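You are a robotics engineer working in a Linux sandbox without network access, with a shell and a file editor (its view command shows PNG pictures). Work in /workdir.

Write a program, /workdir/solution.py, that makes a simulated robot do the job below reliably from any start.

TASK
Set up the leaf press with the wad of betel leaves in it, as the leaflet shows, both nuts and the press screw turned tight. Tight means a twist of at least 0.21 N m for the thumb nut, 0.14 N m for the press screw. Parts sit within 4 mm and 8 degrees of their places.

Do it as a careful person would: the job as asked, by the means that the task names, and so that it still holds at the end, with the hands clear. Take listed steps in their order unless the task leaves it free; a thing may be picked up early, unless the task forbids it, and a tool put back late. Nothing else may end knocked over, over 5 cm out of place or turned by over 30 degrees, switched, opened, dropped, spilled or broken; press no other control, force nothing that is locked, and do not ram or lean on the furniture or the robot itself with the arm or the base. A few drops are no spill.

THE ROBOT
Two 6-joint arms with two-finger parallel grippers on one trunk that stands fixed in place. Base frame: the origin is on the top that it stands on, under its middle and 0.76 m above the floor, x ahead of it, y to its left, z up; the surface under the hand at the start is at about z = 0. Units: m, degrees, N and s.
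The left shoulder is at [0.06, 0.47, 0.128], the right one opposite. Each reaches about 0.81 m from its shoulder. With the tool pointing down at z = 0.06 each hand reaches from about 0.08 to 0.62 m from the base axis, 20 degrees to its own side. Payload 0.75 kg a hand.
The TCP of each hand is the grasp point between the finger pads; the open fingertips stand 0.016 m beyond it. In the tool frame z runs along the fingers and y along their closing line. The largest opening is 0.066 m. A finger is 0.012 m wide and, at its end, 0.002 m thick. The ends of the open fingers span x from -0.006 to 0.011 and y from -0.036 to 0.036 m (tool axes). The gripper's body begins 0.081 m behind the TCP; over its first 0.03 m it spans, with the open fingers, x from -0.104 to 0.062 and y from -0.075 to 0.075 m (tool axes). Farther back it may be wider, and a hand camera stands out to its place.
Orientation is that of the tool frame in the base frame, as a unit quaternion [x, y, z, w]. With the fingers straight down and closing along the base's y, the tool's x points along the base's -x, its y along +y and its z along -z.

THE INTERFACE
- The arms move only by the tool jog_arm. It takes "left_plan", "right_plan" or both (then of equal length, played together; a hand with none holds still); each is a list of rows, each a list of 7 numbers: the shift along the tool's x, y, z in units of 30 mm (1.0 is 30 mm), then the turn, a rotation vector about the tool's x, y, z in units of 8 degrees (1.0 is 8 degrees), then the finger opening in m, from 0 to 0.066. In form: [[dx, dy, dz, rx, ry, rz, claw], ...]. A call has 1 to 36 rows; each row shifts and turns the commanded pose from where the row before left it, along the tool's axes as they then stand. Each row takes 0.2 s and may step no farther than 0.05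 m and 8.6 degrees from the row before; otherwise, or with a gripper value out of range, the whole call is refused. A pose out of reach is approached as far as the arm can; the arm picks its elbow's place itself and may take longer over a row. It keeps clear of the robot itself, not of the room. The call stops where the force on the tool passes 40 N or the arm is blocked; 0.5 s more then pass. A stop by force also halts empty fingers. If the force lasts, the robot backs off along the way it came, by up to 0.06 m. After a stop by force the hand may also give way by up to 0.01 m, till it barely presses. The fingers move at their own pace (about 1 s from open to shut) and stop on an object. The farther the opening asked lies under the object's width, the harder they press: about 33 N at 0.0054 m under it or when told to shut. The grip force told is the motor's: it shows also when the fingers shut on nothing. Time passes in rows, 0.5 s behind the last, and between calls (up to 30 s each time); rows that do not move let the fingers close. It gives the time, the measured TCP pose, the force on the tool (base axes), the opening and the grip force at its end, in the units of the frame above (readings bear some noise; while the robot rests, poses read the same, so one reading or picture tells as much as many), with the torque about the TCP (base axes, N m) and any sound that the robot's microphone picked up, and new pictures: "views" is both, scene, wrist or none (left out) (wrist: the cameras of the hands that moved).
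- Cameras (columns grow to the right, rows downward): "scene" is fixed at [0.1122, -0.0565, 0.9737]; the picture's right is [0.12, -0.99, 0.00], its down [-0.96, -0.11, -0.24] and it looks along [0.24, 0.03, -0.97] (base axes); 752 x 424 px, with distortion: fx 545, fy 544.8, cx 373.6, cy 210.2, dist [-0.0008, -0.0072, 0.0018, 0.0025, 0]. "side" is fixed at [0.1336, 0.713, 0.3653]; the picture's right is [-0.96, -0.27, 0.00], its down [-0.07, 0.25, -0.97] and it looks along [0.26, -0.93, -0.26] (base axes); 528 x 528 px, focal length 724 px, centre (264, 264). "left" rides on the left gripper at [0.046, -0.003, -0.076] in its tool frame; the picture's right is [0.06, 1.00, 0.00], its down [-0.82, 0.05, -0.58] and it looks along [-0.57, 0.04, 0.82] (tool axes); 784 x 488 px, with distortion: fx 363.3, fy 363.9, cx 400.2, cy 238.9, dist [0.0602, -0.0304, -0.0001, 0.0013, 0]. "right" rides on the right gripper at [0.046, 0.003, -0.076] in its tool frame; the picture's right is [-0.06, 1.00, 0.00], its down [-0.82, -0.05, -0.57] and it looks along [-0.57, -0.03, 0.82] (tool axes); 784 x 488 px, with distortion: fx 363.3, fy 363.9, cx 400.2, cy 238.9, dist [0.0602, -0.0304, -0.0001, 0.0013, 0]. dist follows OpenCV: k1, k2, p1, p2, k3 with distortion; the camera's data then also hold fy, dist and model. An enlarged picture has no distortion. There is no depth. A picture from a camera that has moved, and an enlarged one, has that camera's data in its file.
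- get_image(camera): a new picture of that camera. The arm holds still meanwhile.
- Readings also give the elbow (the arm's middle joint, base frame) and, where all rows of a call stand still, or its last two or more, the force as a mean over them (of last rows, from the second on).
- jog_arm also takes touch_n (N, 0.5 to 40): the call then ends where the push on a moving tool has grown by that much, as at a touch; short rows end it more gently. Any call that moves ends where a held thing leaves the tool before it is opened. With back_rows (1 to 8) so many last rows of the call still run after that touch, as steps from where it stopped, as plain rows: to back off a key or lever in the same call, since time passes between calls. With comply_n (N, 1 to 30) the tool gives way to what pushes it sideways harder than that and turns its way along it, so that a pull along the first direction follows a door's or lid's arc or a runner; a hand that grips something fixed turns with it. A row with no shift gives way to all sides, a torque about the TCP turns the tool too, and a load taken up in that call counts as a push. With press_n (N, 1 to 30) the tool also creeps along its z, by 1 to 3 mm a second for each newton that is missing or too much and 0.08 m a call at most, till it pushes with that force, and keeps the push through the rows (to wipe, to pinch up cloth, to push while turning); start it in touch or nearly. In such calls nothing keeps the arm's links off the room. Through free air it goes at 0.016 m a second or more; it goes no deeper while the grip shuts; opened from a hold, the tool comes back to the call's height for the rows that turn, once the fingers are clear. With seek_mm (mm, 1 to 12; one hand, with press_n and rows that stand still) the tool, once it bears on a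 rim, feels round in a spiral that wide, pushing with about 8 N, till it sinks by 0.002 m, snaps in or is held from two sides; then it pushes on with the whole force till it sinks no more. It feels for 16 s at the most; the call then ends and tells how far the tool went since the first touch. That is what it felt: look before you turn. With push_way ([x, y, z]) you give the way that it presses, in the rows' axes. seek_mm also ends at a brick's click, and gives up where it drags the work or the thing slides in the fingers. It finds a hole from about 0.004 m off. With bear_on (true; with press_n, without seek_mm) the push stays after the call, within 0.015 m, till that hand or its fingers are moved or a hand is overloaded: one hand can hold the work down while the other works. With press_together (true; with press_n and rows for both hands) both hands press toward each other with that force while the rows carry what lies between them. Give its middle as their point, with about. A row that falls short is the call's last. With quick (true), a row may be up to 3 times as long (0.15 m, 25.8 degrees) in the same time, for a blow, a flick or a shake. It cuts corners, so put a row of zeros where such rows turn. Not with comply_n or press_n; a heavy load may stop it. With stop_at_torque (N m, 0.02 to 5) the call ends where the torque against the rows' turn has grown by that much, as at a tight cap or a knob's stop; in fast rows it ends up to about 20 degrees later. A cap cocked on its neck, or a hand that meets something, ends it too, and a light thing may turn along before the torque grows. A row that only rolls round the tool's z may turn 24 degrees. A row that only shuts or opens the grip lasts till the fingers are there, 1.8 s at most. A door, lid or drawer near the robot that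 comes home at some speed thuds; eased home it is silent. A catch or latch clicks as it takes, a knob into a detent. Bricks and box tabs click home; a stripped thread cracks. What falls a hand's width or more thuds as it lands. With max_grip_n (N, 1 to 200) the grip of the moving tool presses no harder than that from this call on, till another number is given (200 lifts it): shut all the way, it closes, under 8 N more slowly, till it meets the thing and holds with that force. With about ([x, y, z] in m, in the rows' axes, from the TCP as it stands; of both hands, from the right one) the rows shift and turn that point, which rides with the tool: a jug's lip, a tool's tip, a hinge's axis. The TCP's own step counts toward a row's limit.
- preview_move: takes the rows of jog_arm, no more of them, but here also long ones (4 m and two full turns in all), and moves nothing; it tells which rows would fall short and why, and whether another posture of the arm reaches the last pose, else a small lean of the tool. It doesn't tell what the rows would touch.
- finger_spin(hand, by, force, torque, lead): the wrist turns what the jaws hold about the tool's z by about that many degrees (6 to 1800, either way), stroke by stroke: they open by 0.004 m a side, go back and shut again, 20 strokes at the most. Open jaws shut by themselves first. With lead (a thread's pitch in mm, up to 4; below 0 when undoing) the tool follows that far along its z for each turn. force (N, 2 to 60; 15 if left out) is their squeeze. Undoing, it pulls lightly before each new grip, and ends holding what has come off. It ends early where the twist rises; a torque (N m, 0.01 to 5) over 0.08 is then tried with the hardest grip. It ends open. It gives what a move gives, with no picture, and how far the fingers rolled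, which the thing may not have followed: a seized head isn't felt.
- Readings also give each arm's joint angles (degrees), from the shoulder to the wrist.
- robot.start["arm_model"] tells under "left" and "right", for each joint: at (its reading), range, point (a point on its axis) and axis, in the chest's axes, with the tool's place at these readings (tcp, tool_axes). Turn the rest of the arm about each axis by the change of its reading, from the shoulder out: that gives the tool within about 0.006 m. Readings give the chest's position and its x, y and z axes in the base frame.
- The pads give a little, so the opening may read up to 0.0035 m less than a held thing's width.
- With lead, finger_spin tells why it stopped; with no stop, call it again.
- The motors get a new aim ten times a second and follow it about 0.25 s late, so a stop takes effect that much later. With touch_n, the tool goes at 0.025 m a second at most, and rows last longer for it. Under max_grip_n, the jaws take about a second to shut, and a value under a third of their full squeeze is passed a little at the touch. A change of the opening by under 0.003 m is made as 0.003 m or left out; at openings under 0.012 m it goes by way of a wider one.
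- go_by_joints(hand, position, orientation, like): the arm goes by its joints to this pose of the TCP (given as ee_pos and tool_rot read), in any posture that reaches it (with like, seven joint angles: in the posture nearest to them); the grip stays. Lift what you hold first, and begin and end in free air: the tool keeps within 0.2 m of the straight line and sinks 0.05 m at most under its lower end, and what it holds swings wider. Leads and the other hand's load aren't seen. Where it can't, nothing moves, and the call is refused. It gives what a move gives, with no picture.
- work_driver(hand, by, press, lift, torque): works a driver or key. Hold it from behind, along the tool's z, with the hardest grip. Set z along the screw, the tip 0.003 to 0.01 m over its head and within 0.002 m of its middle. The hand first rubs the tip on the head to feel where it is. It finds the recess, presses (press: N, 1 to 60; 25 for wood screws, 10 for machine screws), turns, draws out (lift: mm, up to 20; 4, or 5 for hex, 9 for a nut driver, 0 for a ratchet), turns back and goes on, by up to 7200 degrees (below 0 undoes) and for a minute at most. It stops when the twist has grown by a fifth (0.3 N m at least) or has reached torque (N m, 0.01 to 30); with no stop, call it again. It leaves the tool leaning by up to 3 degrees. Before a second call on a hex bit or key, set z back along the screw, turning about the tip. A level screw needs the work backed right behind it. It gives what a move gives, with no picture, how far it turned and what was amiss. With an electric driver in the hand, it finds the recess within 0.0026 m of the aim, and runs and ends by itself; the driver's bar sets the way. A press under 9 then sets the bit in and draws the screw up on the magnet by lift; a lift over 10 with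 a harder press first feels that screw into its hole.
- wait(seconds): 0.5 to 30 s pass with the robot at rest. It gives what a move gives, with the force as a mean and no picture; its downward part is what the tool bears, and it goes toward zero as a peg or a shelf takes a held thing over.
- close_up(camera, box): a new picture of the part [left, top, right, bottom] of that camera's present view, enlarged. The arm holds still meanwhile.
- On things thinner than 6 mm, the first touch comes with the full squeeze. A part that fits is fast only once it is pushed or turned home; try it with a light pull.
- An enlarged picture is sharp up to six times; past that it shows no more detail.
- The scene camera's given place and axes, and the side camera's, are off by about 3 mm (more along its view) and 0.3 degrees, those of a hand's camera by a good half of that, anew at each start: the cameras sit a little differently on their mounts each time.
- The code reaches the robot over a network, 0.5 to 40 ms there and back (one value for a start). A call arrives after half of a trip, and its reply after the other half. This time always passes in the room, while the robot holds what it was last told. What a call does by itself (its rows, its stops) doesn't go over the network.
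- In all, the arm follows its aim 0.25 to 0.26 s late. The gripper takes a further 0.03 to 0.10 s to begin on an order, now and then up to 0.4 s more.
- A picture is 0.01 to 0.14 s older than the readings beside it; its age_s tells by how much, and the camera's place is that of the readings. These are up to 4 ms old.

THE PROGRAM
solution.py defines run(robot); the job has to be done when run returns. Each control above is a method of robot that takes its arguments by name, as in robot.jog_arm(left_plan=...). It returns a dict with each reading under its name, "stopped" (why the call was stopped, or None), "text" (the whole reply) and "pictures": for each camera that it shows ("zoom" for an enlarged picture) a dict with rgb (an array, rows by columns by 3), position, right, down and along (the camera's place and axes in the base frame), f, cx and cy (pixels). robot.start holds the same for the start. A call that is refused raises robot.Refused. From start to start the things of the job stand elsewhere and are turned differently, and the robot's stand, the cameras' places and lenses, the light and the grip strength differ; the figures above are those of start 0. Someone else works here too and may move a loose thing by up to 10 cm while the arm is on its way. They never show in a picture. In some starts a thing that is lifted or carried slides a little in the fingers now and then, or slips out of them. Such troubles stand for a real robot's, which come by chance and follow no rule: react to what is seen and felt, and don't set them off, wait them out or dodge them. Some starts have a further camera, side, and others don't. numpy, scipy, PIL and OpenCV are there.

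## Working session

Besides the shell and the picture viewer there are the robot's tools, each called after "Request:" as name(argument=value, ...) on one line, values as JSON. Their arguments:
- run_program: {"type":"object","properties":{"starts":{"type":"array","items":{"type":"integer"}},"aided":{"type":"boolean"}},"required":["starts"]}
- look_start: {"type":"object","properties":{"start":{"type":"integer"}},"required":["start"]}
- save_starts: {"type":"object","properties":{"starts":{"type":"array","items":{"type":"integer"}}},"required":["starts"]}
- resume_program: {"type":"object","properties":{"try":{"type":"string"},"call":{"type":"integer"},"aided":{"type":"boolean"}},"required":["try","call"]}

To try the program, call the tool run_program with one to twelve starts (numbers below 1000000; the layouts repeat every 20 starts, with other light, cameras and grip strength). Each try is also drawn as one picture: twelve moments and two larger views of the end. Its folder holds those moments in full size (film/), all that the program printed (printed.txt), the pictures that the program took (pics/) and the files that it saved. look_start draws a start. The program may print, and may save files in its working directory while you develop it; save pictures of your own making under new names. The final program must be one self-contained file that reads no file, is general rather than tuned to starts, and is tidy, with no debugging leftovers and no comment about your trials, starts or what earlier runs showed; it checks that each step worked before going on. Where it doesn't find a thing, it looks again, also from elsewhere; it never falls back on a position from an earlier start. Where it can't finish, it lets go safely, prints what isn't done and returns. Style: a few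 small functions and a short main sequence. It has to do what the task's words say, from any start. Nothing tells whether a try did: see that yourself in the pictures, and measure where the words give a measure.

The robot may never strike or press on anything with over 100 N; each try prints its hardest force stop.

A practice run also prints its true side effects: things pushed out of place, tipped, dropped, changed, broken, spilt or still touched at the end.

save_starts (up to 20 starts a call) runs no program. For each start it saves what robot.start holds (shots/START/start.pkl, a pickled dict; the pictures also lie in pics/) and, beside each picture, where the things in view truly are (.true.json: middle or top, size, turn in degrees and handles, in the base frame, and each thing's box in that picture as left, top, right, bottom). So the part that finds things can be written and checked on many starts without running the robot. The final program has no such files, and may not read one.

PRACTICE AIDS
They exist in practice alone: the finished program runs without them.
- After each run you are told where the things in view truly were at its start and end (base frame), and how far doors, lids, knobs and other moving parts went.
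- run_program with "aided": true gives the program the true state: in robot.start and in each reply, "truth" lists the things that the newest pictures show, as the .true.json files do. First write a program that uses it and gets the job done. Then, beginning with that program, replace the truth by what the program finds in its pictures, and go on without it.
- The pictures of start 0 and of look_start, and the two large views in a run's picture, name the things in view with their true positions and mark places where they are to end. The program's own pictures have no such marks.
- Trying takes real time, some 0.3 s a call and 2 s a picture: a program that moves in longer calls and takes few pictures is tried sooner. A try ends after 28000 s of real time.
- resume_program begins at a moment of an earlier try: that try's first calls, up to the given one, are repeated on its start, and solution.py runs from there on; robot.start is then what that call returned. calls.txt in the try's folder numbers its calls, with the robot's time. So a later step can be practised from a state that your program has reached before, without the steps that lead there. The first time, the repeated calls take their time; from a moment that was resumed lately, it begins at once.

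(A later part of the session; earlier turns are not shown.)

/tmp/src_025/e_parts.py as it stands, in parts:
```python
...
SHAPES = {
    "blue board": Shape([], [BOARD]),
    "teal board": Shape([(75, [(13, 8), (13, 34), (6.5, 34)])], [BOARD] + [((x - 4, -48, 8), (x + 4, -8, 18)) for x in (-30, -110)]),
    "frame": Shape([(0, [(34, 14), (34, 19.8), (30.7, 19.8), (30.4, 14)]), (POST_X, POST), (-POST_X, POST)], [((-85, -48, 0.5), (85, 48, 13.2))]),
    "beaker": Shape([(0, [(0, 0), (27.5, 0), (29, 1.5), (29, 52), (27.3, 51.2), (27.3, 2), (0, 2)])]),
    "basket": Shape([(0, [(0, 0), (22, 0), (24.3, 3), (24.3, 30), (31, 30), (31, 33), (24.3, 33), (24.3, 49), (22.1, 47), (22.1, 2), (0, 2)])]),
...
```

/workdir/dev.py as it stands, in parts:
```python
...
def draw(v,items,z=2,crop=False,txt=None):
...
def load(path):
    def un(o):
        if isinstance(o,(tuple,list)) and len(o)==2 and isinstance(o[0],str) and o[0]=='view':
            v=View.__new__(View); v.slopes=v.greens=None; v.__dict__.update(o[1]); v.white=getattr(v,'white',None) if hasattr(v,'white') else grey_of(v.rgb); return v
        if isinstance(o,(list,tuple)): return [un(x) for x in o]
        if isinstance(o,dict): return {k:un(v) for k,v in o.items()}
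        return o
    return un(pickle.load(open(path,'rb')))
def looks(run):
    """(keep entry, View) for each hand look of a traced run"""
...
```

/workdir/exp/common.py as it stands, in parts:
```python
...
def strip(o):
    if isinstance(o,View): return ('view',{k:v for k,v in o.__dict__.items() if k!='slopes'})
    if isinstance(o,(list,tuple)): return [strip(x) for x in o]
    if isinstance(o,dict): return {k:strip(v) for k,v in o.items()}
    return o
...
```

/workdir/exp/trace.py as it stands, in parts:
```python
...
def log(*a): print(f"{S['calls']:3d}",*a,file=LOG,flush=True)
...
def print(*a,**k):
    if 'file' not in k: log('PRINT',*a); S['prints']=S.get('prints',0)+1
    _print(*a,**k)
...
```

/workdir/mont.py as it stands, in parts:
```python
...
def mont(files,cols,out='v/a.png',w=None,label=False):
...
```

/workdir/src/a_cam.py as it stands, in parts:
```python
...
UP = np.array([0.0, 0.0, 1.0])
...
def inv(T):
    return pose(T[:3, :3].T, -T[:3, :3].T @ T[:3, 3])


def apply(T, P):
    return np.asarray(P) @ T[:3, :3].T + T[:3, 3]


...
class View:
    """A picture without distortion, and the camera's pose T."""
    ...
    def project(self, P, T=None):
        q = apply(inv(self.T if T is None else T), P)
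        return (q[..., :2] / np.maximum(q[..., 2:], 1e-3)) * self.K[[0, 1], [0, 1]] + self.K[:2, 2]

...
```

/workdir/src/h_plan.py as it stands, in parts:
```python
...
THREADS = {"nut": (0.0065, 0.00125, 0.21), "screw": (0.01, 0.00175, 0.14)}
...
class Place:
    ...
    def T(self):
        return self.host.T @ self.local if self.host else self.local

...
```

```bash
cd /workdir && cat > t_show.py <<'EOF'
from dev import *
run=sys.argv[1]; calls=[int(a) for a in sys.argv[2:]]
ims=[]
for k,get in looks(run):
    if k['call'] in calls:
        v=get(); items=[(SHAPES[n],T) for n,T in k['things'] if n in os.environ.get('KINDS','frame,crossbar,nut,screw').split(',')]
        if k['held']: items.append((SHAPES[k['held'][0]],v.T@inv(k['eye'])@k['held'][1]))
        ims.append(draw(v,items if not os.environ.get('RAW') else [],z=int(os.environ.get('Z',1)),txt=str(k['call'])))
mont(ims,int(os.environ.get('C',2)))
EOF
cat mont.py; cat py; ./py t_show.py 032_start49 236 398 402 413; grep -n "truly\|start" runs/032_start49/*.txt | head -5; ls runs/032_start49
```

```text
import cv2,numpy as np,sys
def mont(files,cols,out='v/a.png',w=None,label=False):
    ims=[cv2.imread(f) if isinstance(f,str) else f for f in files]
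    if w: ims=[cv2.resize(i,(w,int(i.shape[0]*w/i.shape[1])),interpolation=cv2.INTER_AREA) for i in ims]
    H=max(i.shape[0] for i in ims);W=max(i.shape[1] for i in ims)
    rows=(len(ims)+cols-1)//cols
    M=np.zeros((rows*H,cols*W,3),np.uint8)
    for k,i in enumerate(ims):
        i=i.copy()
        if label and isinstance(files[k],str): cv2.putText(i,files[k].split('/')[-1][:-4],(4,14),0,.5,(0,255,255),1)
        M[k//cols*H:k//cols*H+i.shape[0],k%cols*W:k%cols*W+i.shape[1]]=i
    cv2.imwrite(out,M)
if __name__=='__main__':
    mont(sys.argv[3:],int(sys.argv[1]),w=int(sys.argv[2]) or None,label=True)
#!/bin/bash
cd /workdir; PYTHONPATH=/workdir:$PYTHONPATH exec python3 "$@"
calls.txt
ck105.pkl
ck148.pkl
ck191.pkl
ck234.pkl
ck56.pkl
ck9.pkl
cloth.pkl
film
film.png
keep.pkl
log.txt
pics
printed.txt
solution.py
```

View /workdir/v/a.png

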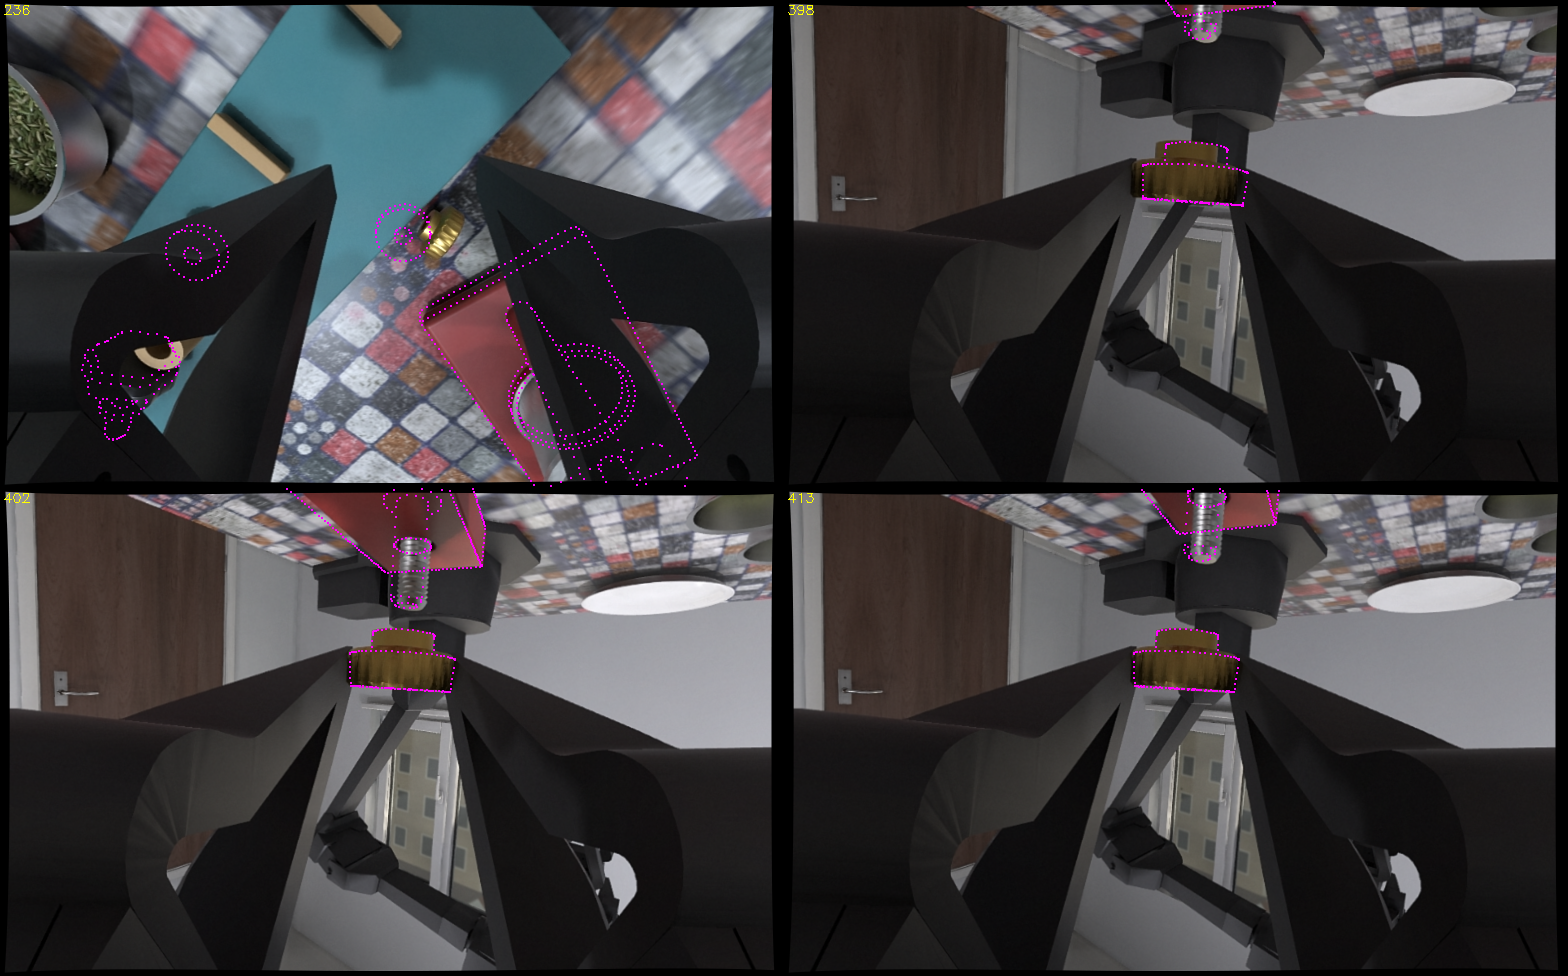

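```bash
cd /workdir && sed -n '335,420p;508,618p' runs/032_start54/log.txt | grep -v "! jog_arm" | grep -v "travel . look_at" | cut -c1-190
```

```text
392 === MOUNT nut t 577 cpu 129s
394   look r look_at learnt [0.3 -0.2 0.1][-0.1 -0.1 -0.1] | nut [317, -126, 8] y41 t10; nut [271, -47, 134] y-49 t0
396   look r look_at learnt [0.2 0.1 0.3][0.0 -0.1 0.1] | nut [317, -126, 8] y41 t10; nut [271, -47, 134] y-49 t0
396    fit confirm screw 0.45/0.98 [-2.3 -1.3 6.4][4.6 -1.2 -0.0] 1
396  inspect nut 0.71 0.70 0.70 0.31 best [318.2 -129.6 1.4] t14 y-1 lost: []
396  route nut right lean 35 h9 SEAT 1.1s
397   travel r approach [337.2 -129.4 55.5] tilt 27 miss [-0.3 -0.7 -0.4][-0.4 -0.1 -0.5]
398   look r approach learnt [-0.1 0.9 0.3][0.1 -0.1 0.0] | nut [317, -126, 8] y41 t10; nut [271, -47, 134] y-49 t0
398    fit approach nut 0.62/1.00 [0.5 0.0 1.6][1.9 3.1 -0.7] 1
405   ease left -0.1 [-0.2 0.6 0.3][0.1 -0.1 -0.3] 30.2/0.7/3 23.6/1.0/3 17.8/0.8/2 12.4/0.5/3 6.7/1.1/3 2.1/0.4/3 -0.1/0.6/2
407   fingers clasp 0 -> 25.4 17.8 [-0.3 0.1 0.7][0.1 0.2 -0.0]
408   look r check_hand learnt [0.3 0.1 0.0][0.0 -0.0 0.0] | nut [315, -126, 9] y39 t9; nut [271, -47, 134] y-49 t0
408    fit slid nut 0.62/0.72 [-1.2 0.8 0.5][1.0 -1.8 -0.7] 6
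408    fit check_hand nut 0.63/0.70 [-0.9 0.9 -0.0][0.5 -1.1 -0.8] 1
409  route nut right lean 34 h9 SEAT 0.0s
410   travel r lower [288.6 72.2 193.0] tilt 34 miss [2.4 -1.1 1.6][0.8 0.0 -0.9]
411   look r check_hand learnt [0.4 -0.3 -0.5][-0.1 -0.0 -0.1] | nut [282, 80, 175] y2 t1; nut [271, -47, 134] y-49 t0
411    fit check_hand nut 0.69/0.70 [-0.1 -0.2 -0.0][0.2 -0.4 -0.3] 1
411    mouth 0.30/1.00 [-0.5 -0.5 -0.0]
413   ease left 0.8 [-1.9 0.3 -0.8][-0.1 0.0 0.4] 3.5/2.5/2 0.8/1.9/2
414   look r check_hand learnt [0.4 -0.2 0.1][0.0 -0.0 -0.1] | nut [285, 78, 162] y1 t0; nut [271, -47, 134] y-49 t0
414    fit check_hand nut 0.65/0.69 [-0.0 0.0 -0.0][0.1 -0.1 -0.1] 1
418   ease left 0.1 [0.7 -0.2 -0.1][-0.1 -0.0 -0.1] 4.8/1.6/3 3.6/1.2/1 1.6/1.6/1 0.1/0.7/2
420   ease left 4.6 [-0.1 -1.5 -4.6][-0.5 -0.1 0.0] 4.5/0.3/4 4.6/1.5/10
420 PRINT Trying again: the nut doesn't go in.
422  route nut right lean 33 h9 SEAT 0.0s
423   travel r lower [286.8 71.9 193.1] tilt 33 miss [-1.8 0.2 5.7][0.9 -0.2 -0.5]
424   look r check_hand learnt [-0.4 0.1 -0.2][0.0 -0.0 0.0] | nut [283, 78, 172] y2 t1; nut [271, -47, 134] y-49 t0
424    fit check_hand nut 0.67/0.69 [-0.0 -0.0 -0.0][-0.0 0.1 0.0] 1
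424    mouth 0.27/1.00 [0.1 -0.5 -0.0]
428   ease left 0.9 [-0.7 -0.9 -0.9][-0.1 0.1 0.3] 3.6/1.2/2 1.2/0.8/2 4.1/1.2/-4 0.9/1.2/2
429   look r check_hand learnt [-0.7 0.4 1.8][0.2 -0.1 0.2] | nut [283, 80, 163] y1 t0; nut [271, -47, 134] y-49 t0
429    fit check_hand nut 0.66/0.69 [-0.0 0.0 -0.0][-0.0 0.1 0.0] 1
432   ease left -1.1 [-0.5 0.6 1.1][0.1 -0.0 0.1] 4.8/1.6/4 3.5/0.7/2 -1.1/0.8/3
434   ease left 5.9 [-0.4 0.6 -5.9][-0.3 0.0 0.1] 6.0/0.7/5 5.9/0.7/8
434 PRINT Trying again: the nut doesn't go in.
436  route nut right lean 34 h9 SEAT 0.0s
437   travel r lower [289.2 71.6 193.0] tilt 34 miss [0.9 0.2 5.8][0.7 -0.1 -0.3]
438   look r check_hand learnt [0.3 -0.5 -1.4][-0.2 0.2 -0.1] | nut [284, 77, 170] y2 t1; nut [271, -47, 134] y-49 t0
438    fit check_hand nut 0.68/0.69 [-0.0 0.0 -0.0][-0.1 0.2 0.2] 1
438    mouth 0.25/1.00 [-0.3 -0.2 -0.0]
441   ease left 0.6 [-0.1 0.4 -0.6][0.0 0.0 0.1] 2.9/1.0/3 1.7/0.5/2 0.6/0.4/2
442   look r check_hand learnt [-0.0 0.1 -0.4][-0.0 0.0 -0.0] | nut [285, 78, 162] y1 t0; nut [271, -47, 134] y-49 t0
442    fit check_hand nut 0.64/0.70 [0.0 0.0 -0.0][-0.1 0.0 0.1] 1
445   ease left 0.8 [0.1 0.7 -0.8][-0.1 0.1 -0.4] 4.2/1.2/3 1.1/0.9/-2 0.8/0.7/-0
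448   ease left 4.4 [-0.7 -1.1 -4.4][-0.6 0.1 0.3] 4.6/1.2/3 4.4/1.3/2 4.4/1.3/9
448 PRINT Trying again: the nut doesn't go in.
450  route nut right lean 34 h9 SEAT 0.0s
451   travel r lower [288.1 72.7 193.0] tilt 34 miss [-0.1 0.4 1.0][0.5 -0.0 -0.3]
452   look r check_hand learnt [0.3 -0.1 -0.1][-0.0 -0.0 -0.1] | nut [284, 79, 177] y2 t1; nut [271, -47, 134] y-49 t0
452    fit check_hand nut 0.67/0.69 [-0.0 0.0 -0.0][-0.0 -0.0 0.0] 1
452    mouth 0.30/1.00 [-0.2 -0.6 -0.0]
455   ease left 0.3 [0.0 -0.7 -0.3][-0.1 -0.0 -0.2] 3.3/0.6/2 1.8/1.2/2 0.3/0.7/1
456   look r check_hand learnt [0.0 0.2 0.8][0.1 -0.1 -0.0] | nut [283, 80, 162] y2 t0; nut [271, -47, 134] y-49 t0
456    fit check_hand nut 0.65/0.69 [0.0 0.0 -0.0][-0.0 0.0 0.0] 1
462   ease left -2.0 [0.0 0.6 2.0][0.3 -0.1 0.1] 3.3/0.6/2 2.0/0.8/3 3.6/0.9/-4 4.2/2.0/0 2.9/0.3/1 -2.0/0.6/6
464   ease left 4.9 [-0.3 -0.9 -4.9][-0.8 -0.2 0.1] 4.9/0.6/8 4.9/1.0/11
464 PRINT Trying again: the nut doesn't go in.
466  route nut right lean 34 h9 SEAT 0.0s
467   travel r lower [287.6 69.7 193.0] tilt 34 miss [-0.1 1.4 6.4][0.7 -0.3 -0.3]
468   look r check_hand learnt [-0.1 -0.1 -0.8][-0.1 -0.0 0.0] | nut [283, 75, 171] y2 t1; nut [271, -47, 134] y-49 t0
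468    fit check_hand nut 0.66/0.70 [0.0 0.0 -0.0][-0.1 0.1 0.1] 1
468    mouth 0.59/1.00 [-1.0 -0.9 -0.0]
471   ease left 0.8 [-0.4 0.0 -0.8][0.2 0.0 0.1] 2.5/1.1/2 2.5/0.5/3 0.8/0.4/1
472   look r check_hand learnt [-0.3 0.1 0.1][0.0 0.0 0.0] | nut [283, 76, 163] y2 t0; nut [271, -47, 134] y-49 t0
472    fit check_hand nut 0.64/0.70 [-0.0 0.0 -0.0][-0.1 0.1 0.1] 1
482   ease left -0.4 [0.9 1.9 0.4][0.5 -0.1 -0.3] 3.3/0.7/1 1.2/1.1/2 0.9/1.1/2 3.3/2.0/-5 1.5/0.8/2 -2.3/1.1/2 5.6/1.0/-4 5.9/1.3/3 2.9/1.5/2 -0.4/2.2/1
484   ease left 0.6 [-0.6 -0.8 -0.6][-0.1 0.2 0.1] 4.3/1.4/2 0.6/1.0/2
486   ease left 4.8 [-0.2 -0.8 -4.8][-0.4 -0.4 -0.0] 6.4/0.7/3 4.8/0.9/10
487   look r check_hand learnt [-0.1 -0.0 -0.1][-0.0 -0.0 0.0] | nut [283, 77, 141] y2 t0; nut [271, -47, 134] y-49 t0
487    fit check_hand nut 0.59/0.70 [0.0 0.0 0.0][-0.0 0.0 0.0] 1
489   fingers put 29 -> 29.3 0.0 [0.0 0.4 0.2][0.1 -0.1 0.1]
490   fingers put 36 -> 36.1 0.0 [-1.1 -0.9 -0.1][-0.2 0.2 0.3]
492   travel r use [250.0 -470.1 270.0] tilt 0 miss [0.7 0.2 0.0][-1.1 0.4 -0.3]
494   look l look_at learnt [-0.1 0.1 0.0][-0.0 0.1 0.1] | nut [282, 76, 142] y2 t0; nut [271, -47, 134] y-49 t0
496   look l look_at learnt [0.1 -0.3 -0.4][0.0 -0.0 -0.1] | nut [282, 76, 142] y2 t0; nut [271, -47, 134] y-49 t0
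496    fit confirm frame 0.39/0.49 [-0.9 -0.8 -0.0][-0.0 0.0 -0.8] 1
496  inspect nut 0.62 0.25 0.23 0.22 best [284.3 75.0 134.3] t0 y84 lost: []
496 === TIGHTEN nut
497   travel l approach [281.2 74.8 190.2] tilt 0 miss [-0.3 1.0 4.1][-0.4 0.0 0.3]
498   look l approach learnt [0.1 0.0 0.0][0.0 -0.1 -0.0] | nut [282, 76, 142] y2 t0; nut [271, -47, 134] y-49 t0
498    fit approach nut 0.46/0.94 [-0.1 -0.1 1.4][0.5 4.9 -0.1] 1
596 === MOUNT screw t 889 cpu 154s
597   travel l use [250.0 469.9 270.0] tilt 0 miss [10.5 -0.2 -0.0][1.0 0.1 -0.9]
599   look r look_at learnt [-0.2 0.1 -0.3][-0.0 0.0 -0.1] | screw [433, -197, 29] y-114 t90
601   look r look_at learnt [-0.1 -0.8 0.1][-0.1 0.1 0.1] | screw [433, -197, 29] y-114 t90
601  inspect screw 0.38 0.38 0.38 0.38 best [403.7 -186.8 29.0] t90 y64 lost: []
601  route screw right lean 75 h49 SEAT 0.3s
602   travel r approach [460.9 -211.4 72.4] tilt 15 miss [-0.8 -3.5 -1.6][-0.6 -0.3 -0.4]
603   look r approach learnt [0.4 1.3 0.5][0.2 -0.1 -0.0] | screw [409, -177, 29] y-127 t90
603    fit approach screw 0.09/1.00 [4.1 -6.9 8.1][7.0 -4.9 4.8] 1
603 PRINT Trying again: the screw isn't where it was.
605   fingers back_off 67 -> 66.0 0.1 [0.2 -0.2 0.2][-0.1 -0.1 0.0]
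608   look r look_at learnt [-0.0 -0.1 -0.1][0.0 0.1 0.0] | screw [409, -177, 29] y-127 t90
610   look r look_at learnt [0.0 0.4 -0.1][-0.0 -0.0 0.0] | screw [409, -177, 29] y-127 t90
610  inspect screw 0.16 0.15 0.14 0.14 best [385.5 -158.8 23.8] t82 y7 lost: ['screw']
611   travel r use [250.0 -470.1 270.0] tilt 0 miss [-0.3 -0.2 0.7][-1.4 0.2 -0.2]
618    fit place blue board 0.51/0.82 [1.3 1.0 -0.1][-0.0 0.0 -0.1] 1
618    fit place teal board 0.65/0.86 [1.2 -0.4 -0.1][-0.0 0.0 -0.0] 1
618    fit place frame 0.51/0.54 [-0.8 0.4 -0.1][-0.0 -0.0 -0.9] 1
618  survey sightings frame [277, 15, 72] y-95 t0; beaker [276, 16, 42] y48 t0; basket [275, 15, 63] y-146 t0; wad [278, 15, 51] y30 t0; piston [276, 14, 82] y-98 t0; crossbar [277, 16, 124]
618    search sightings screw 0.24 0.23 0.23 0.21 best [175.9 -11.4 28.0] t89 y86 -> 2
620   look r look_at learnt [1.8 -1.2 -0.4][-0.3 -0.2 -0.1] | screw [409, -177, 29] y-127 t90
622   look r look_at learnt [-0.3 -0.2 0.1][-0.0 0.2 -0.1] | screw [409, -177, 29] y-127 t90
622    fit confirm frame 0.40/0.54 [0.9 0.9 0.1][0.0 -0.0 -0.6] 1
622  inspect screw 0.18 0.16 0.11 0.10 best [170.4 -19.7 -4.5] t75 y-24 lost: ['screw']
624   look r look_at learnt [-0.1 0.2 -0.5][-0.0 0.0 0.1] | screw [409, -177, 29] y-127 t90
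626   look r look_at learnt [0.1 -0.2 0.1][-0.0 -0.1 0.0] | screw [409, -177, 29] y-127 t90
626    fit confirm frame 0.48/0.55 [-1.7 -0.3 -0.0][-0.0 -0.0 -0.2] 1
626  inspect screw 0.23 0.15 0.13 0.13 best [269.3 -18.6 23.5] t82 y152 lost: ['screw']
628   look r look_at learnt [0.1 0.2 0.6][0.1 -0.1 -0.0] | screw [409, -177, 29] y-127 t90
630   look r look_at learnt [0.6 -0.3 -0.6][-0.1 0.1 -0.1] | screw [409, -177, 29] y-127 t90
630    fit confirm frame 0.42/0.72 [1.6 0.3 0.1][-0.0 0.0 0.6] 1
630  inspect screw 0.15 0.13 0.11 0.11 best [161.2 -23.1 12.4] t75 y58 lost: ['screw']
630    search sightings screw 0.21 0.17 0.16 0.16 best [84.0 -152.5 25.8] t92 y-103 -> 2
632   look r look_at learnt [-0.1 -0.0 0.0][-0.0 0.1 0.0] | screw [409, -177, 29] y-127 t90
634   look r look_at learnt [-0.5 -0.1 0.1][-0.0 0.1 0.0] | screw [409, -177, 29] y-127 t90
634  inspect screw 0.16 0.14 0.09 0.08 best [91.3 -157.0 -2.0] t64 y25 lost: ['screw']
636   look r look_at learnt [-0.2 0.2 0.0][0.0 -0.0 -0.0] | screw [409, -177, 29] y-127 t90
638   look r look_at learnt [0.4 0.2 0.2][-0.0 -0.1 0.0] | screw [409, -177, 29] y-127 t90
638    fit confirm teal board 0.57/0.52 [1.2 -0.2 -0.0][-0.0 0.0 -0.0] 1
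638  inspect screw 0.13 0.12 0.12 0.12 best [390.0 -264.7 64.4] t176 y178 lost: ['screw']
640   look r look_at learnt [0.4 0.1 -0.4][-0.1 -0.0 0.0] | screw [409, -177, 29] y-127 t90
640    search sightings screw 0.32 0.24 0.17 0.16 best [395.2 -157.9 22.8] t87 y-124 -> 1
642   look r look_at learnt [-1.1 0.3 0.3][-0.0 0.1 0.1] | screw [409, -177, 29] y-127 t90
644   look r look_at learnt [0.4 0.4 0.4][0.1 -0.0 -0.1] | screw [409, -177, 29] y-127 t90
644  inspect screw 0.44 0.44 0.44 0.44 best [384.0 -160.4 28.6] t90 y52 lost: []
644  route screw right lean 75 h49 SEAT 0.3s
645   travel r approach [433.6 -198.1 72.0] tilt 15 miss [-1.6 -2.7 -0.9][-0.5 -0.1 -0.3]
646   look r approach learnt [0.1 1.1 -0.4][0.1 -0.1 -0.0] | screw [409, -177, 29] y-127 t90
646    fit approach screw 0.44/1.00 [0.0 0.3 0.3][0.4 -0.2 -0.3] 1
653   ease left 0.8 [-0.7 -0.0 -0.7][0.0 -0.1 0.1] 27.3/0.2/-1 21.5/1.7/2 16.5/0.5/2 10.9/0.8/3 5.0/0.8/4 1.9/0.2/2 0.8/0.6/2
655   fingers clasp 0 -> 40.7 19.2 [0.2 0.7 2.2][0.1 0.2 0.2]
656   look r check_hand learnt [-0.0 -0.3 0.1][0.0 -0.0 0.0] | screw [409, -176, 29] y-125 t90
656    fit check_hand screw 0.45/0.84 [-0.4 -0.8 0.1][0.5 -0.2 -1.1] 1
657  route screw right lean 75 h49 SEAT 0.0s
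658   travel r lower [268.3 8.8 211.6] tilt 75 miss [-0.3 0.4 -0.3][0.4 0.3 -0.1]
659   look r check_hand learnt [1.0 0.2 0.8][0.1 -0.0 -0.1] | screw [282, 18, 190] y-119 t2
659    fit slid screw 0.53/0.84 [0.0 -0.3 3.8][0.7 2.4 0.2] 6
659    fit check_hand screw 0.28/0.84 [0.1 -0.2 0.0][0.7 0.2 0.2] 1
659    fit confirm frame 0.47/0.39 [-1.5 -0.7 -0.0][-0.0 -0.0 -0.7] 1
659    mouth 0.73/1.00 [-0.1 -0.0 -0.0]
663   ease left -0.8 [0.0 0.8 0.8][0.2 -0.1 -0.0] 9.9/1.0/-1 5.3/1.3/2 1.0/1.2/2 -0.8/0.8/3
664   look r check_hand learnt [0.0 0.0 0.7][0.1 -0.0 -0.0] | screw [279, 16, 172] y-121 t2
664    fit slid screw 0.53/0.84 [-0.1 -0.2 4.0][0.0 2.2 0.1] 6
664    fit check_hand screw 0.26/0.83 [0.1 0.2 0.0][-0.4 0.1 -0.1] 1
667   ease left -0.5 [0.4 0.5 0.5][-0.1 0.2 0.1] 2.6/2.1/2 1.3/1.9/2 -0.5/0.7/1
670   ease left 3.2 [-0.2 -0.6 -3.2][-0.2 0.2 -0.1] 3.2/0.9/2 3.1/0.6/4 3.2/0.6/6
670 PRINT Trying again: the screw doesn't go in.
672  route screw right lean 75 h49 SEAT 0.0s
673   travel r lower [265.2 7.7 211.5] tilt 75 miss [0.4 -2.2 1.6][0.3 0.1 -0.4]
674   look r check_hand learnt [-0.2 0.2 -0.3][-0.1 0.0 0.1] | screw [276, 19, 187] y-117 t1
674    fit slid screw 0.56/0.85 [-0.5 -0.3 2.5][0.6 0.7 -0.0] 6
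674    fit check_hand screw 0.33/0.85 [-0.4 -0.2 0.1][0.5 -0.7 -0.0] 1
674    mouth 0.73/0.97 [-0.1 -0.0 -0.0]
678   ease left -0.2 [-0.1 0.7 0.2][0.3 -0.0 -0.1] 9.3/2.5/3 3.2/0.4/2 1.6/0.8/2 -0.2/0.7/3
679   look r check_hand learnt [0.3 -0.2 -0.1][-0.0 -0.0 -0.1] | screw [277, 16, 173] y-118 t1
679    fit slid screw 0.51/0.85 [-0.2 -0.1 2.6][0.1 1.3 0.0] 6
679    fit check_hand screw 0.28/0.85 [-0.1 0.2 0.1][-0.1 -0.0 -0.1] 1
685   ease left 0.6 [0.0 0.7 -0.6][0.1 0.1 0.1] 2.5/0.4/3 1.1/1.1/2 -2.8/1.8/0 5.9/1.9/-5 2.7/1.0/3 0.6/0.7/2
688   ease left -1.0 [-0.1 0.8 1.0][0.2 -0.1 -0.1] 3.9/0.1/3 1.1/0.5/4 -1.0/0.8/2
691   ease left 4.9 [-1.1 0.5 -4.9][-0.2 0.5 0.1] 6.9/0.3/3 5.0/0.9/4 4.9/1.2/7
692   look r check_hand learnt [0.1 -0.1 -0.3][-0.0 0.0 -0.0] | screw [277, 16, 148] y-118 t0
692    fit slid screw 0.43/0.86 [-1.0 -0.3 1.2][0.9 -0.3 -0.0] 6
692    fit check_hand screw 0.35/0.85 [-0.7 -0.1 0.1][0.8 -0.8 -0.1] 1
694   fingers put 44 -> 43.6 0.1 [-0.4 0.8 0.9][-0.1 -0.3 0.2]
695   fingers put 50 -> 49.7 0.0 [0.0 -0.0 0.1][0.1 0.0 0.1]
698   look r look_at learnt [-0.1 -0.8 -0.8][-0.4 -0.1 0.0] | screw [277, 16, 148] y-117 t0
700   look r look_at learnt [-0.1 0.6 0.3][0.2 0.1 -0.1] | screw [277, 16, 148] y-117 t0
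700  inspect screw 0.39 0.21 0.20 0.16 best [278.7 14.6 116.6] t0 y62 lost: []
700 === TIGHTEN screw
701   travel r use [250.0 -470.1 270.0] tilt 0 miss [0.2 -1.3 -0.3][-1.0 0.5 -0.4]
702   travel l approach [277.3 11.8 212.5] tilt 0 miss [1.8 -0.0 -1.4][-0.2 -0.3 -1.3]
703   look l approach learnt [-0.0 0.7 -0.5][0.2 0.1 0.0] | screw [277, 16, 148] y-117 t0
```

```bash
cd /workdir && grep -c . runs/*/printed.txt | grep -v ":0" | head -0; grep -h -B3 "left the fingers" runs/02*/log.txt runs/032*/log.txt | cut -c1-220 | head -60; ls runs | tr '\n' ' '; nproc; free -g | head -2
```

```text
236    fit check_hand nut 0.65/0.68 [-2.5 0.9 1.3][0.2 -0.4 -0.0] loose
236    fit check_hand nut 0.57/0.67 [-1.7 1.0 0.0][-0.1 0.3 0.0] 
237    ! jog_arm {} {'stopped': 'stopped in row 5 (right hand): the held thing left the tool; the commanded pose is now the measured one'}
237 PRINT Trying again: the nut left the fingers.
--
 70    fit check_hand beaker 0.35/0.87 [0.5 -1.6 0.2][0.5 1.8 -0.1] 
 71  route beaker right lean 3 h36 SEAT 0.0s
 72    ! jog_arm {} {'stopped': 'stopped in row 1 (right hand): the held thing left the tool; the commanded pose is now the measured one'}
 72 PRINT Trying again: the beaker left the fingers.
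--
250   look r check_hand learnt [0.0 0.2 -0.2][0.0 0.0 0.0] | crossbar [289, -169, 25] y-1 t0
250    fit check_hand crossbar 0.50/0.70 [-0.5 0.1 0.0][-0.5 -0.2 0.2] 1
251    ! jog_arm {} {'stopped': 'stopped in row 7 (right hand): the held thing left the tool; the commanded pose is now the measured one'}
251 PRINT Trying again: the crossbar left the fingers.
002_start3 003_start0 003_start8 004_start0 005_start0 006_start20 006_start21 006_start22 006_start23 006_start24 006_start25 006_start26 006_start27 006_start28 006_start29 007_start23 008_start23 009_start23 010_start3 011_start3 012_start3 013_start23 014_start23 015_start23 016_start23 016_start24 016_start25 017_start25 018_start21 018_start24 018_start25 019_start21 020_start21 021_start21 022_start21 023_start21 023_start23 023_start24 023_start25 023_start27 023_start28 024_start25 025_start20 025_start22 025_start26 025_start33 025_start36 025_start37 026_start20 027_start20 028_start20 029_start20 030_start20 031_start20 032_start49 032_start50 032_start51 032_start52 032_start54 032_start57 2
               total        used        free      shared  buff/cache   available
Mem:               3           0           3           0           0           3
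```

```bash
cd /workdir && cat t_stud.py; cat > mk_set.py <<'EOF'
# caches the hand looks of traced runs for offline tests
from dev import *
for run in sys.argv[1:]:
    K=list(looks(run)); log=open(f'runs/{run}/log.txt').read().split('\n')
    who={int(l.split()[0]):l.split()[3] for l in log if l[3:].strip().startswith('look ')}
    print(run,len(K),sum(1 for k,_ in K if k['held'] and k['held'][0] in THREADS), 'truth' if K and K[-1][0].get('truth') else '')
EOF
./py mk_set.py $(ls runs | grep "^02[3-9]\|^03")
```

```text
from dev import *
class Detail:
    lobed=np.inf
    def __init__(s,shape,c,r): s.shape,s.middle,s.r=shape,c,r
    def edges(s,eye,sp):
        P,t=s.shape.edges(eye,sp/2); k=np.linalg.norm(P-s.middle,axis=1)<s.r; return P[k],t[k]
ims=[]; E=[]
for run in ['025_start%d'%i for i in (20,22,26,33)]+['023_start%d'%i for i in (21,23,24,25,27,28)]:
    for k,get in looks(run):
        if not k['held'] or k['held'][0]!='nut': continue
        tool=k['T']@inv(k['eye']); N=tool@k['held'][1]
        if N[2,3]<.14: continue
        F=[T for a,T in k['things'] if a=='frame'][0]; sx=np.sign(apply(inv(F),N[:3,3])[0]); c=np.array([.062*sx,0,.135])
        if np.linalg.norm((apply(F,c)-N[:3,3])[:2])>.01: continue
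        v=get(); others=[(SHAPES[a],T) for a,T in k['things'] if a in('crossbar','nut')]+[(SHAPES['nut'],N)]
        F1,s1,g1=best_fit('frame',[F],[v],others,ON_TABLE)
        F2,s2,g2=fit(Detail(SHAPES['frame'],c,.012),F1,[v],np.array([.003,.003,1e-4,1e-4,1e-4,1e-4]),(.001,.0005,.0003,.0002),others)
        tn=min([np.array(t['centre']) for t in k['truth'] if t['name']=='thumb nut'],key=lambda p:np.linalg.norm(p-N[:3,3]))
        tf=[t for t in k['truth'] if t['name']=='leaf press frame']
        if not tf: continue
        a=np.radians(tf[0]['yaw']); st=min([np.array(tf[0]['centre'][:2])+s*.062*np.array([np.cos(a),np.sin(a)]) for s in(1,-1)],key=lambda p:np.linalg.norm(p-tn[:2]))
        m=apply(N,UP*.007)[:2]; true=tn[:2]-st
        e1,e2=((m-apply(X,c)[:2]-true)*1000 for X in(F1,F2))
        E.append((np.linalg.norm(e1),np.linalg.norm(e2),s2,g2))
        print(run,k['call'],f'h{N[2,3]*1000-143:.0f} lean{np.degrees(np.arccos(-tool[2,2])):.0f} glob {s1:.2f}/{g1:.2f}',e1.round(1),f'loc {s2:.2f}/{g2:.2f}',e2.round(1))
        if run in('025_start33','023_start23','025_start20'):
            im=draw(v,[(Detail(SHAPES['frame'],c,.012),F1)],z=3); p=(v.project(apply(F1,c))*3).astype(int)
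            ims.append(cv2.getRectSubPix(im,(400,400),(float(p[0]),float(p[1]+60))))
print(np.sqrt((np.array(E)**2).mean(0)))
mont(ims[:12],4)
023_start21 176 9 truth
023_start23 111 3 truth
023_start24 184 9 truth
023_start25 80 3 truth
023_start27 132 9 truth
023_start28 114 7 truth
024_start25 10 0 truth
025_start20 124 9 truth
025_start22 101 9 truth
025_start26 203 9 truth
025_start33 158 6 truth
025_start36 102 0 truth
025_start37 50 0 truth
026_start20 271 0 truthTraceback (most recent call last):
  File "/workdir/mk_set.py", line 4, in <module>
    K=list(looks(run)); log=open(f'runs/{run}/log.txt').read().split('\n')
  File "/workdir/dev.py", line 29, in looks
    K=pickle.load(open(f'/workdir/runs/{run}/keep.pkl','rb'))
                  ~~~~^^^^^^^^^^^^^^^^^^^^^^^^^^^^^^^^^^^^^^
FileNotFoundError: [Errno 2] No such file or directory: '/workdir/runs/027_start20/keep.pkl'
```

```bash
cd /workdir && cat > t_stud2.py <<'EOF'
from dev import *
import pickle
CASES=[]
RUNS=['025_start%d'%i for i in (20,22,26,33)]+['023_start%d'%i for i in (21,23,24,25,27,28)]+['032_start49','032_start54']
if not os.path.exists('/tmp/studs.pkl'):
  for run in RUNS:
    for k,get in looks(run):
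        if not k['held'] or k['held'][0]!='nut': continue
        tool=k['T']@inv(k['eye']); N=tool@k['held'][1]
        if N[2,3]<.14: continue
        F=[T for a,T in k['things'] if a=='frame'][0]; sx=np.sign(apply(inv(F),N[:3,3])[0]); c=np.array([.062*sx,0,.143])
        if np.linalg.norm((apply(F,c)-N[:3,3])[:2])>.01: continue
        tn=min([np.array(t['centre']) for t in k['truth'] if t['name']=='thumb nut'],key=lambda p:np.linalg.norm(p-N[:3,3]))
        tf=[t for t in k['truth'] if t['name']=='leaf press frame']
        if not tf: continue
        a=np.radians(tf[0]['yaw']); st=min([np.array(tf[0]['centre'][:2])+s*.062*np.array([np.cos(a),np.sin(a)]) for s in(1,-1)],key=lambda p:np.linalg.norm(p-tn[:2]))
        true=apply(N,UP*.007)[:2]-(tn[:2]-st)
        CASES.append((run,k['call'],get(),F,c,N,[(a,T) for a,T in k['things'] if a in('crossbar','nut')],true,tool))
  pickle.dump([(a,b,v.__dict__,*r) for a,b,v,*r in CASES],open('/tmp/studs.pkl','wb')); print(tf[0])
CASES=[]
for a,b,d,*r in pickle.load(open('/tmp/studs.pkl','rb')):
    v=View.__new__(View); v.__dict__.update(d); CASES.append((a,b,v,*r))
if __name__=='__main__':
    ims=[]
    for run,call,v,F,c,N,oth,true,tool in CASES[::2]:
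        im=draw(v,[],z=2); p=(v.project(apply(F,c-UP*.006))*2).astype(int)
        im=cv2.getRectSubPix(im,(220,220),(float(p[0]),float(p[1]))); cv2.putText(im,f'{run[-2:]} {call} h{N[2,3]*1000-143:.0f}',(3,14),0,.45,(0,255,255),1); ims.append(im)
    print(len(CASES)); mont(ims,7)
EOF
./py t_stud2.py
```

```text
{'name': 'leaf press frame', 'centre': [0.277, 0.015, 0.072], 'size': [0.17, 0.096, 0.143], 'yaw': -95.0, 'tilt': 0, 'foot_top_z': [0.0, 0.143]}
61
```

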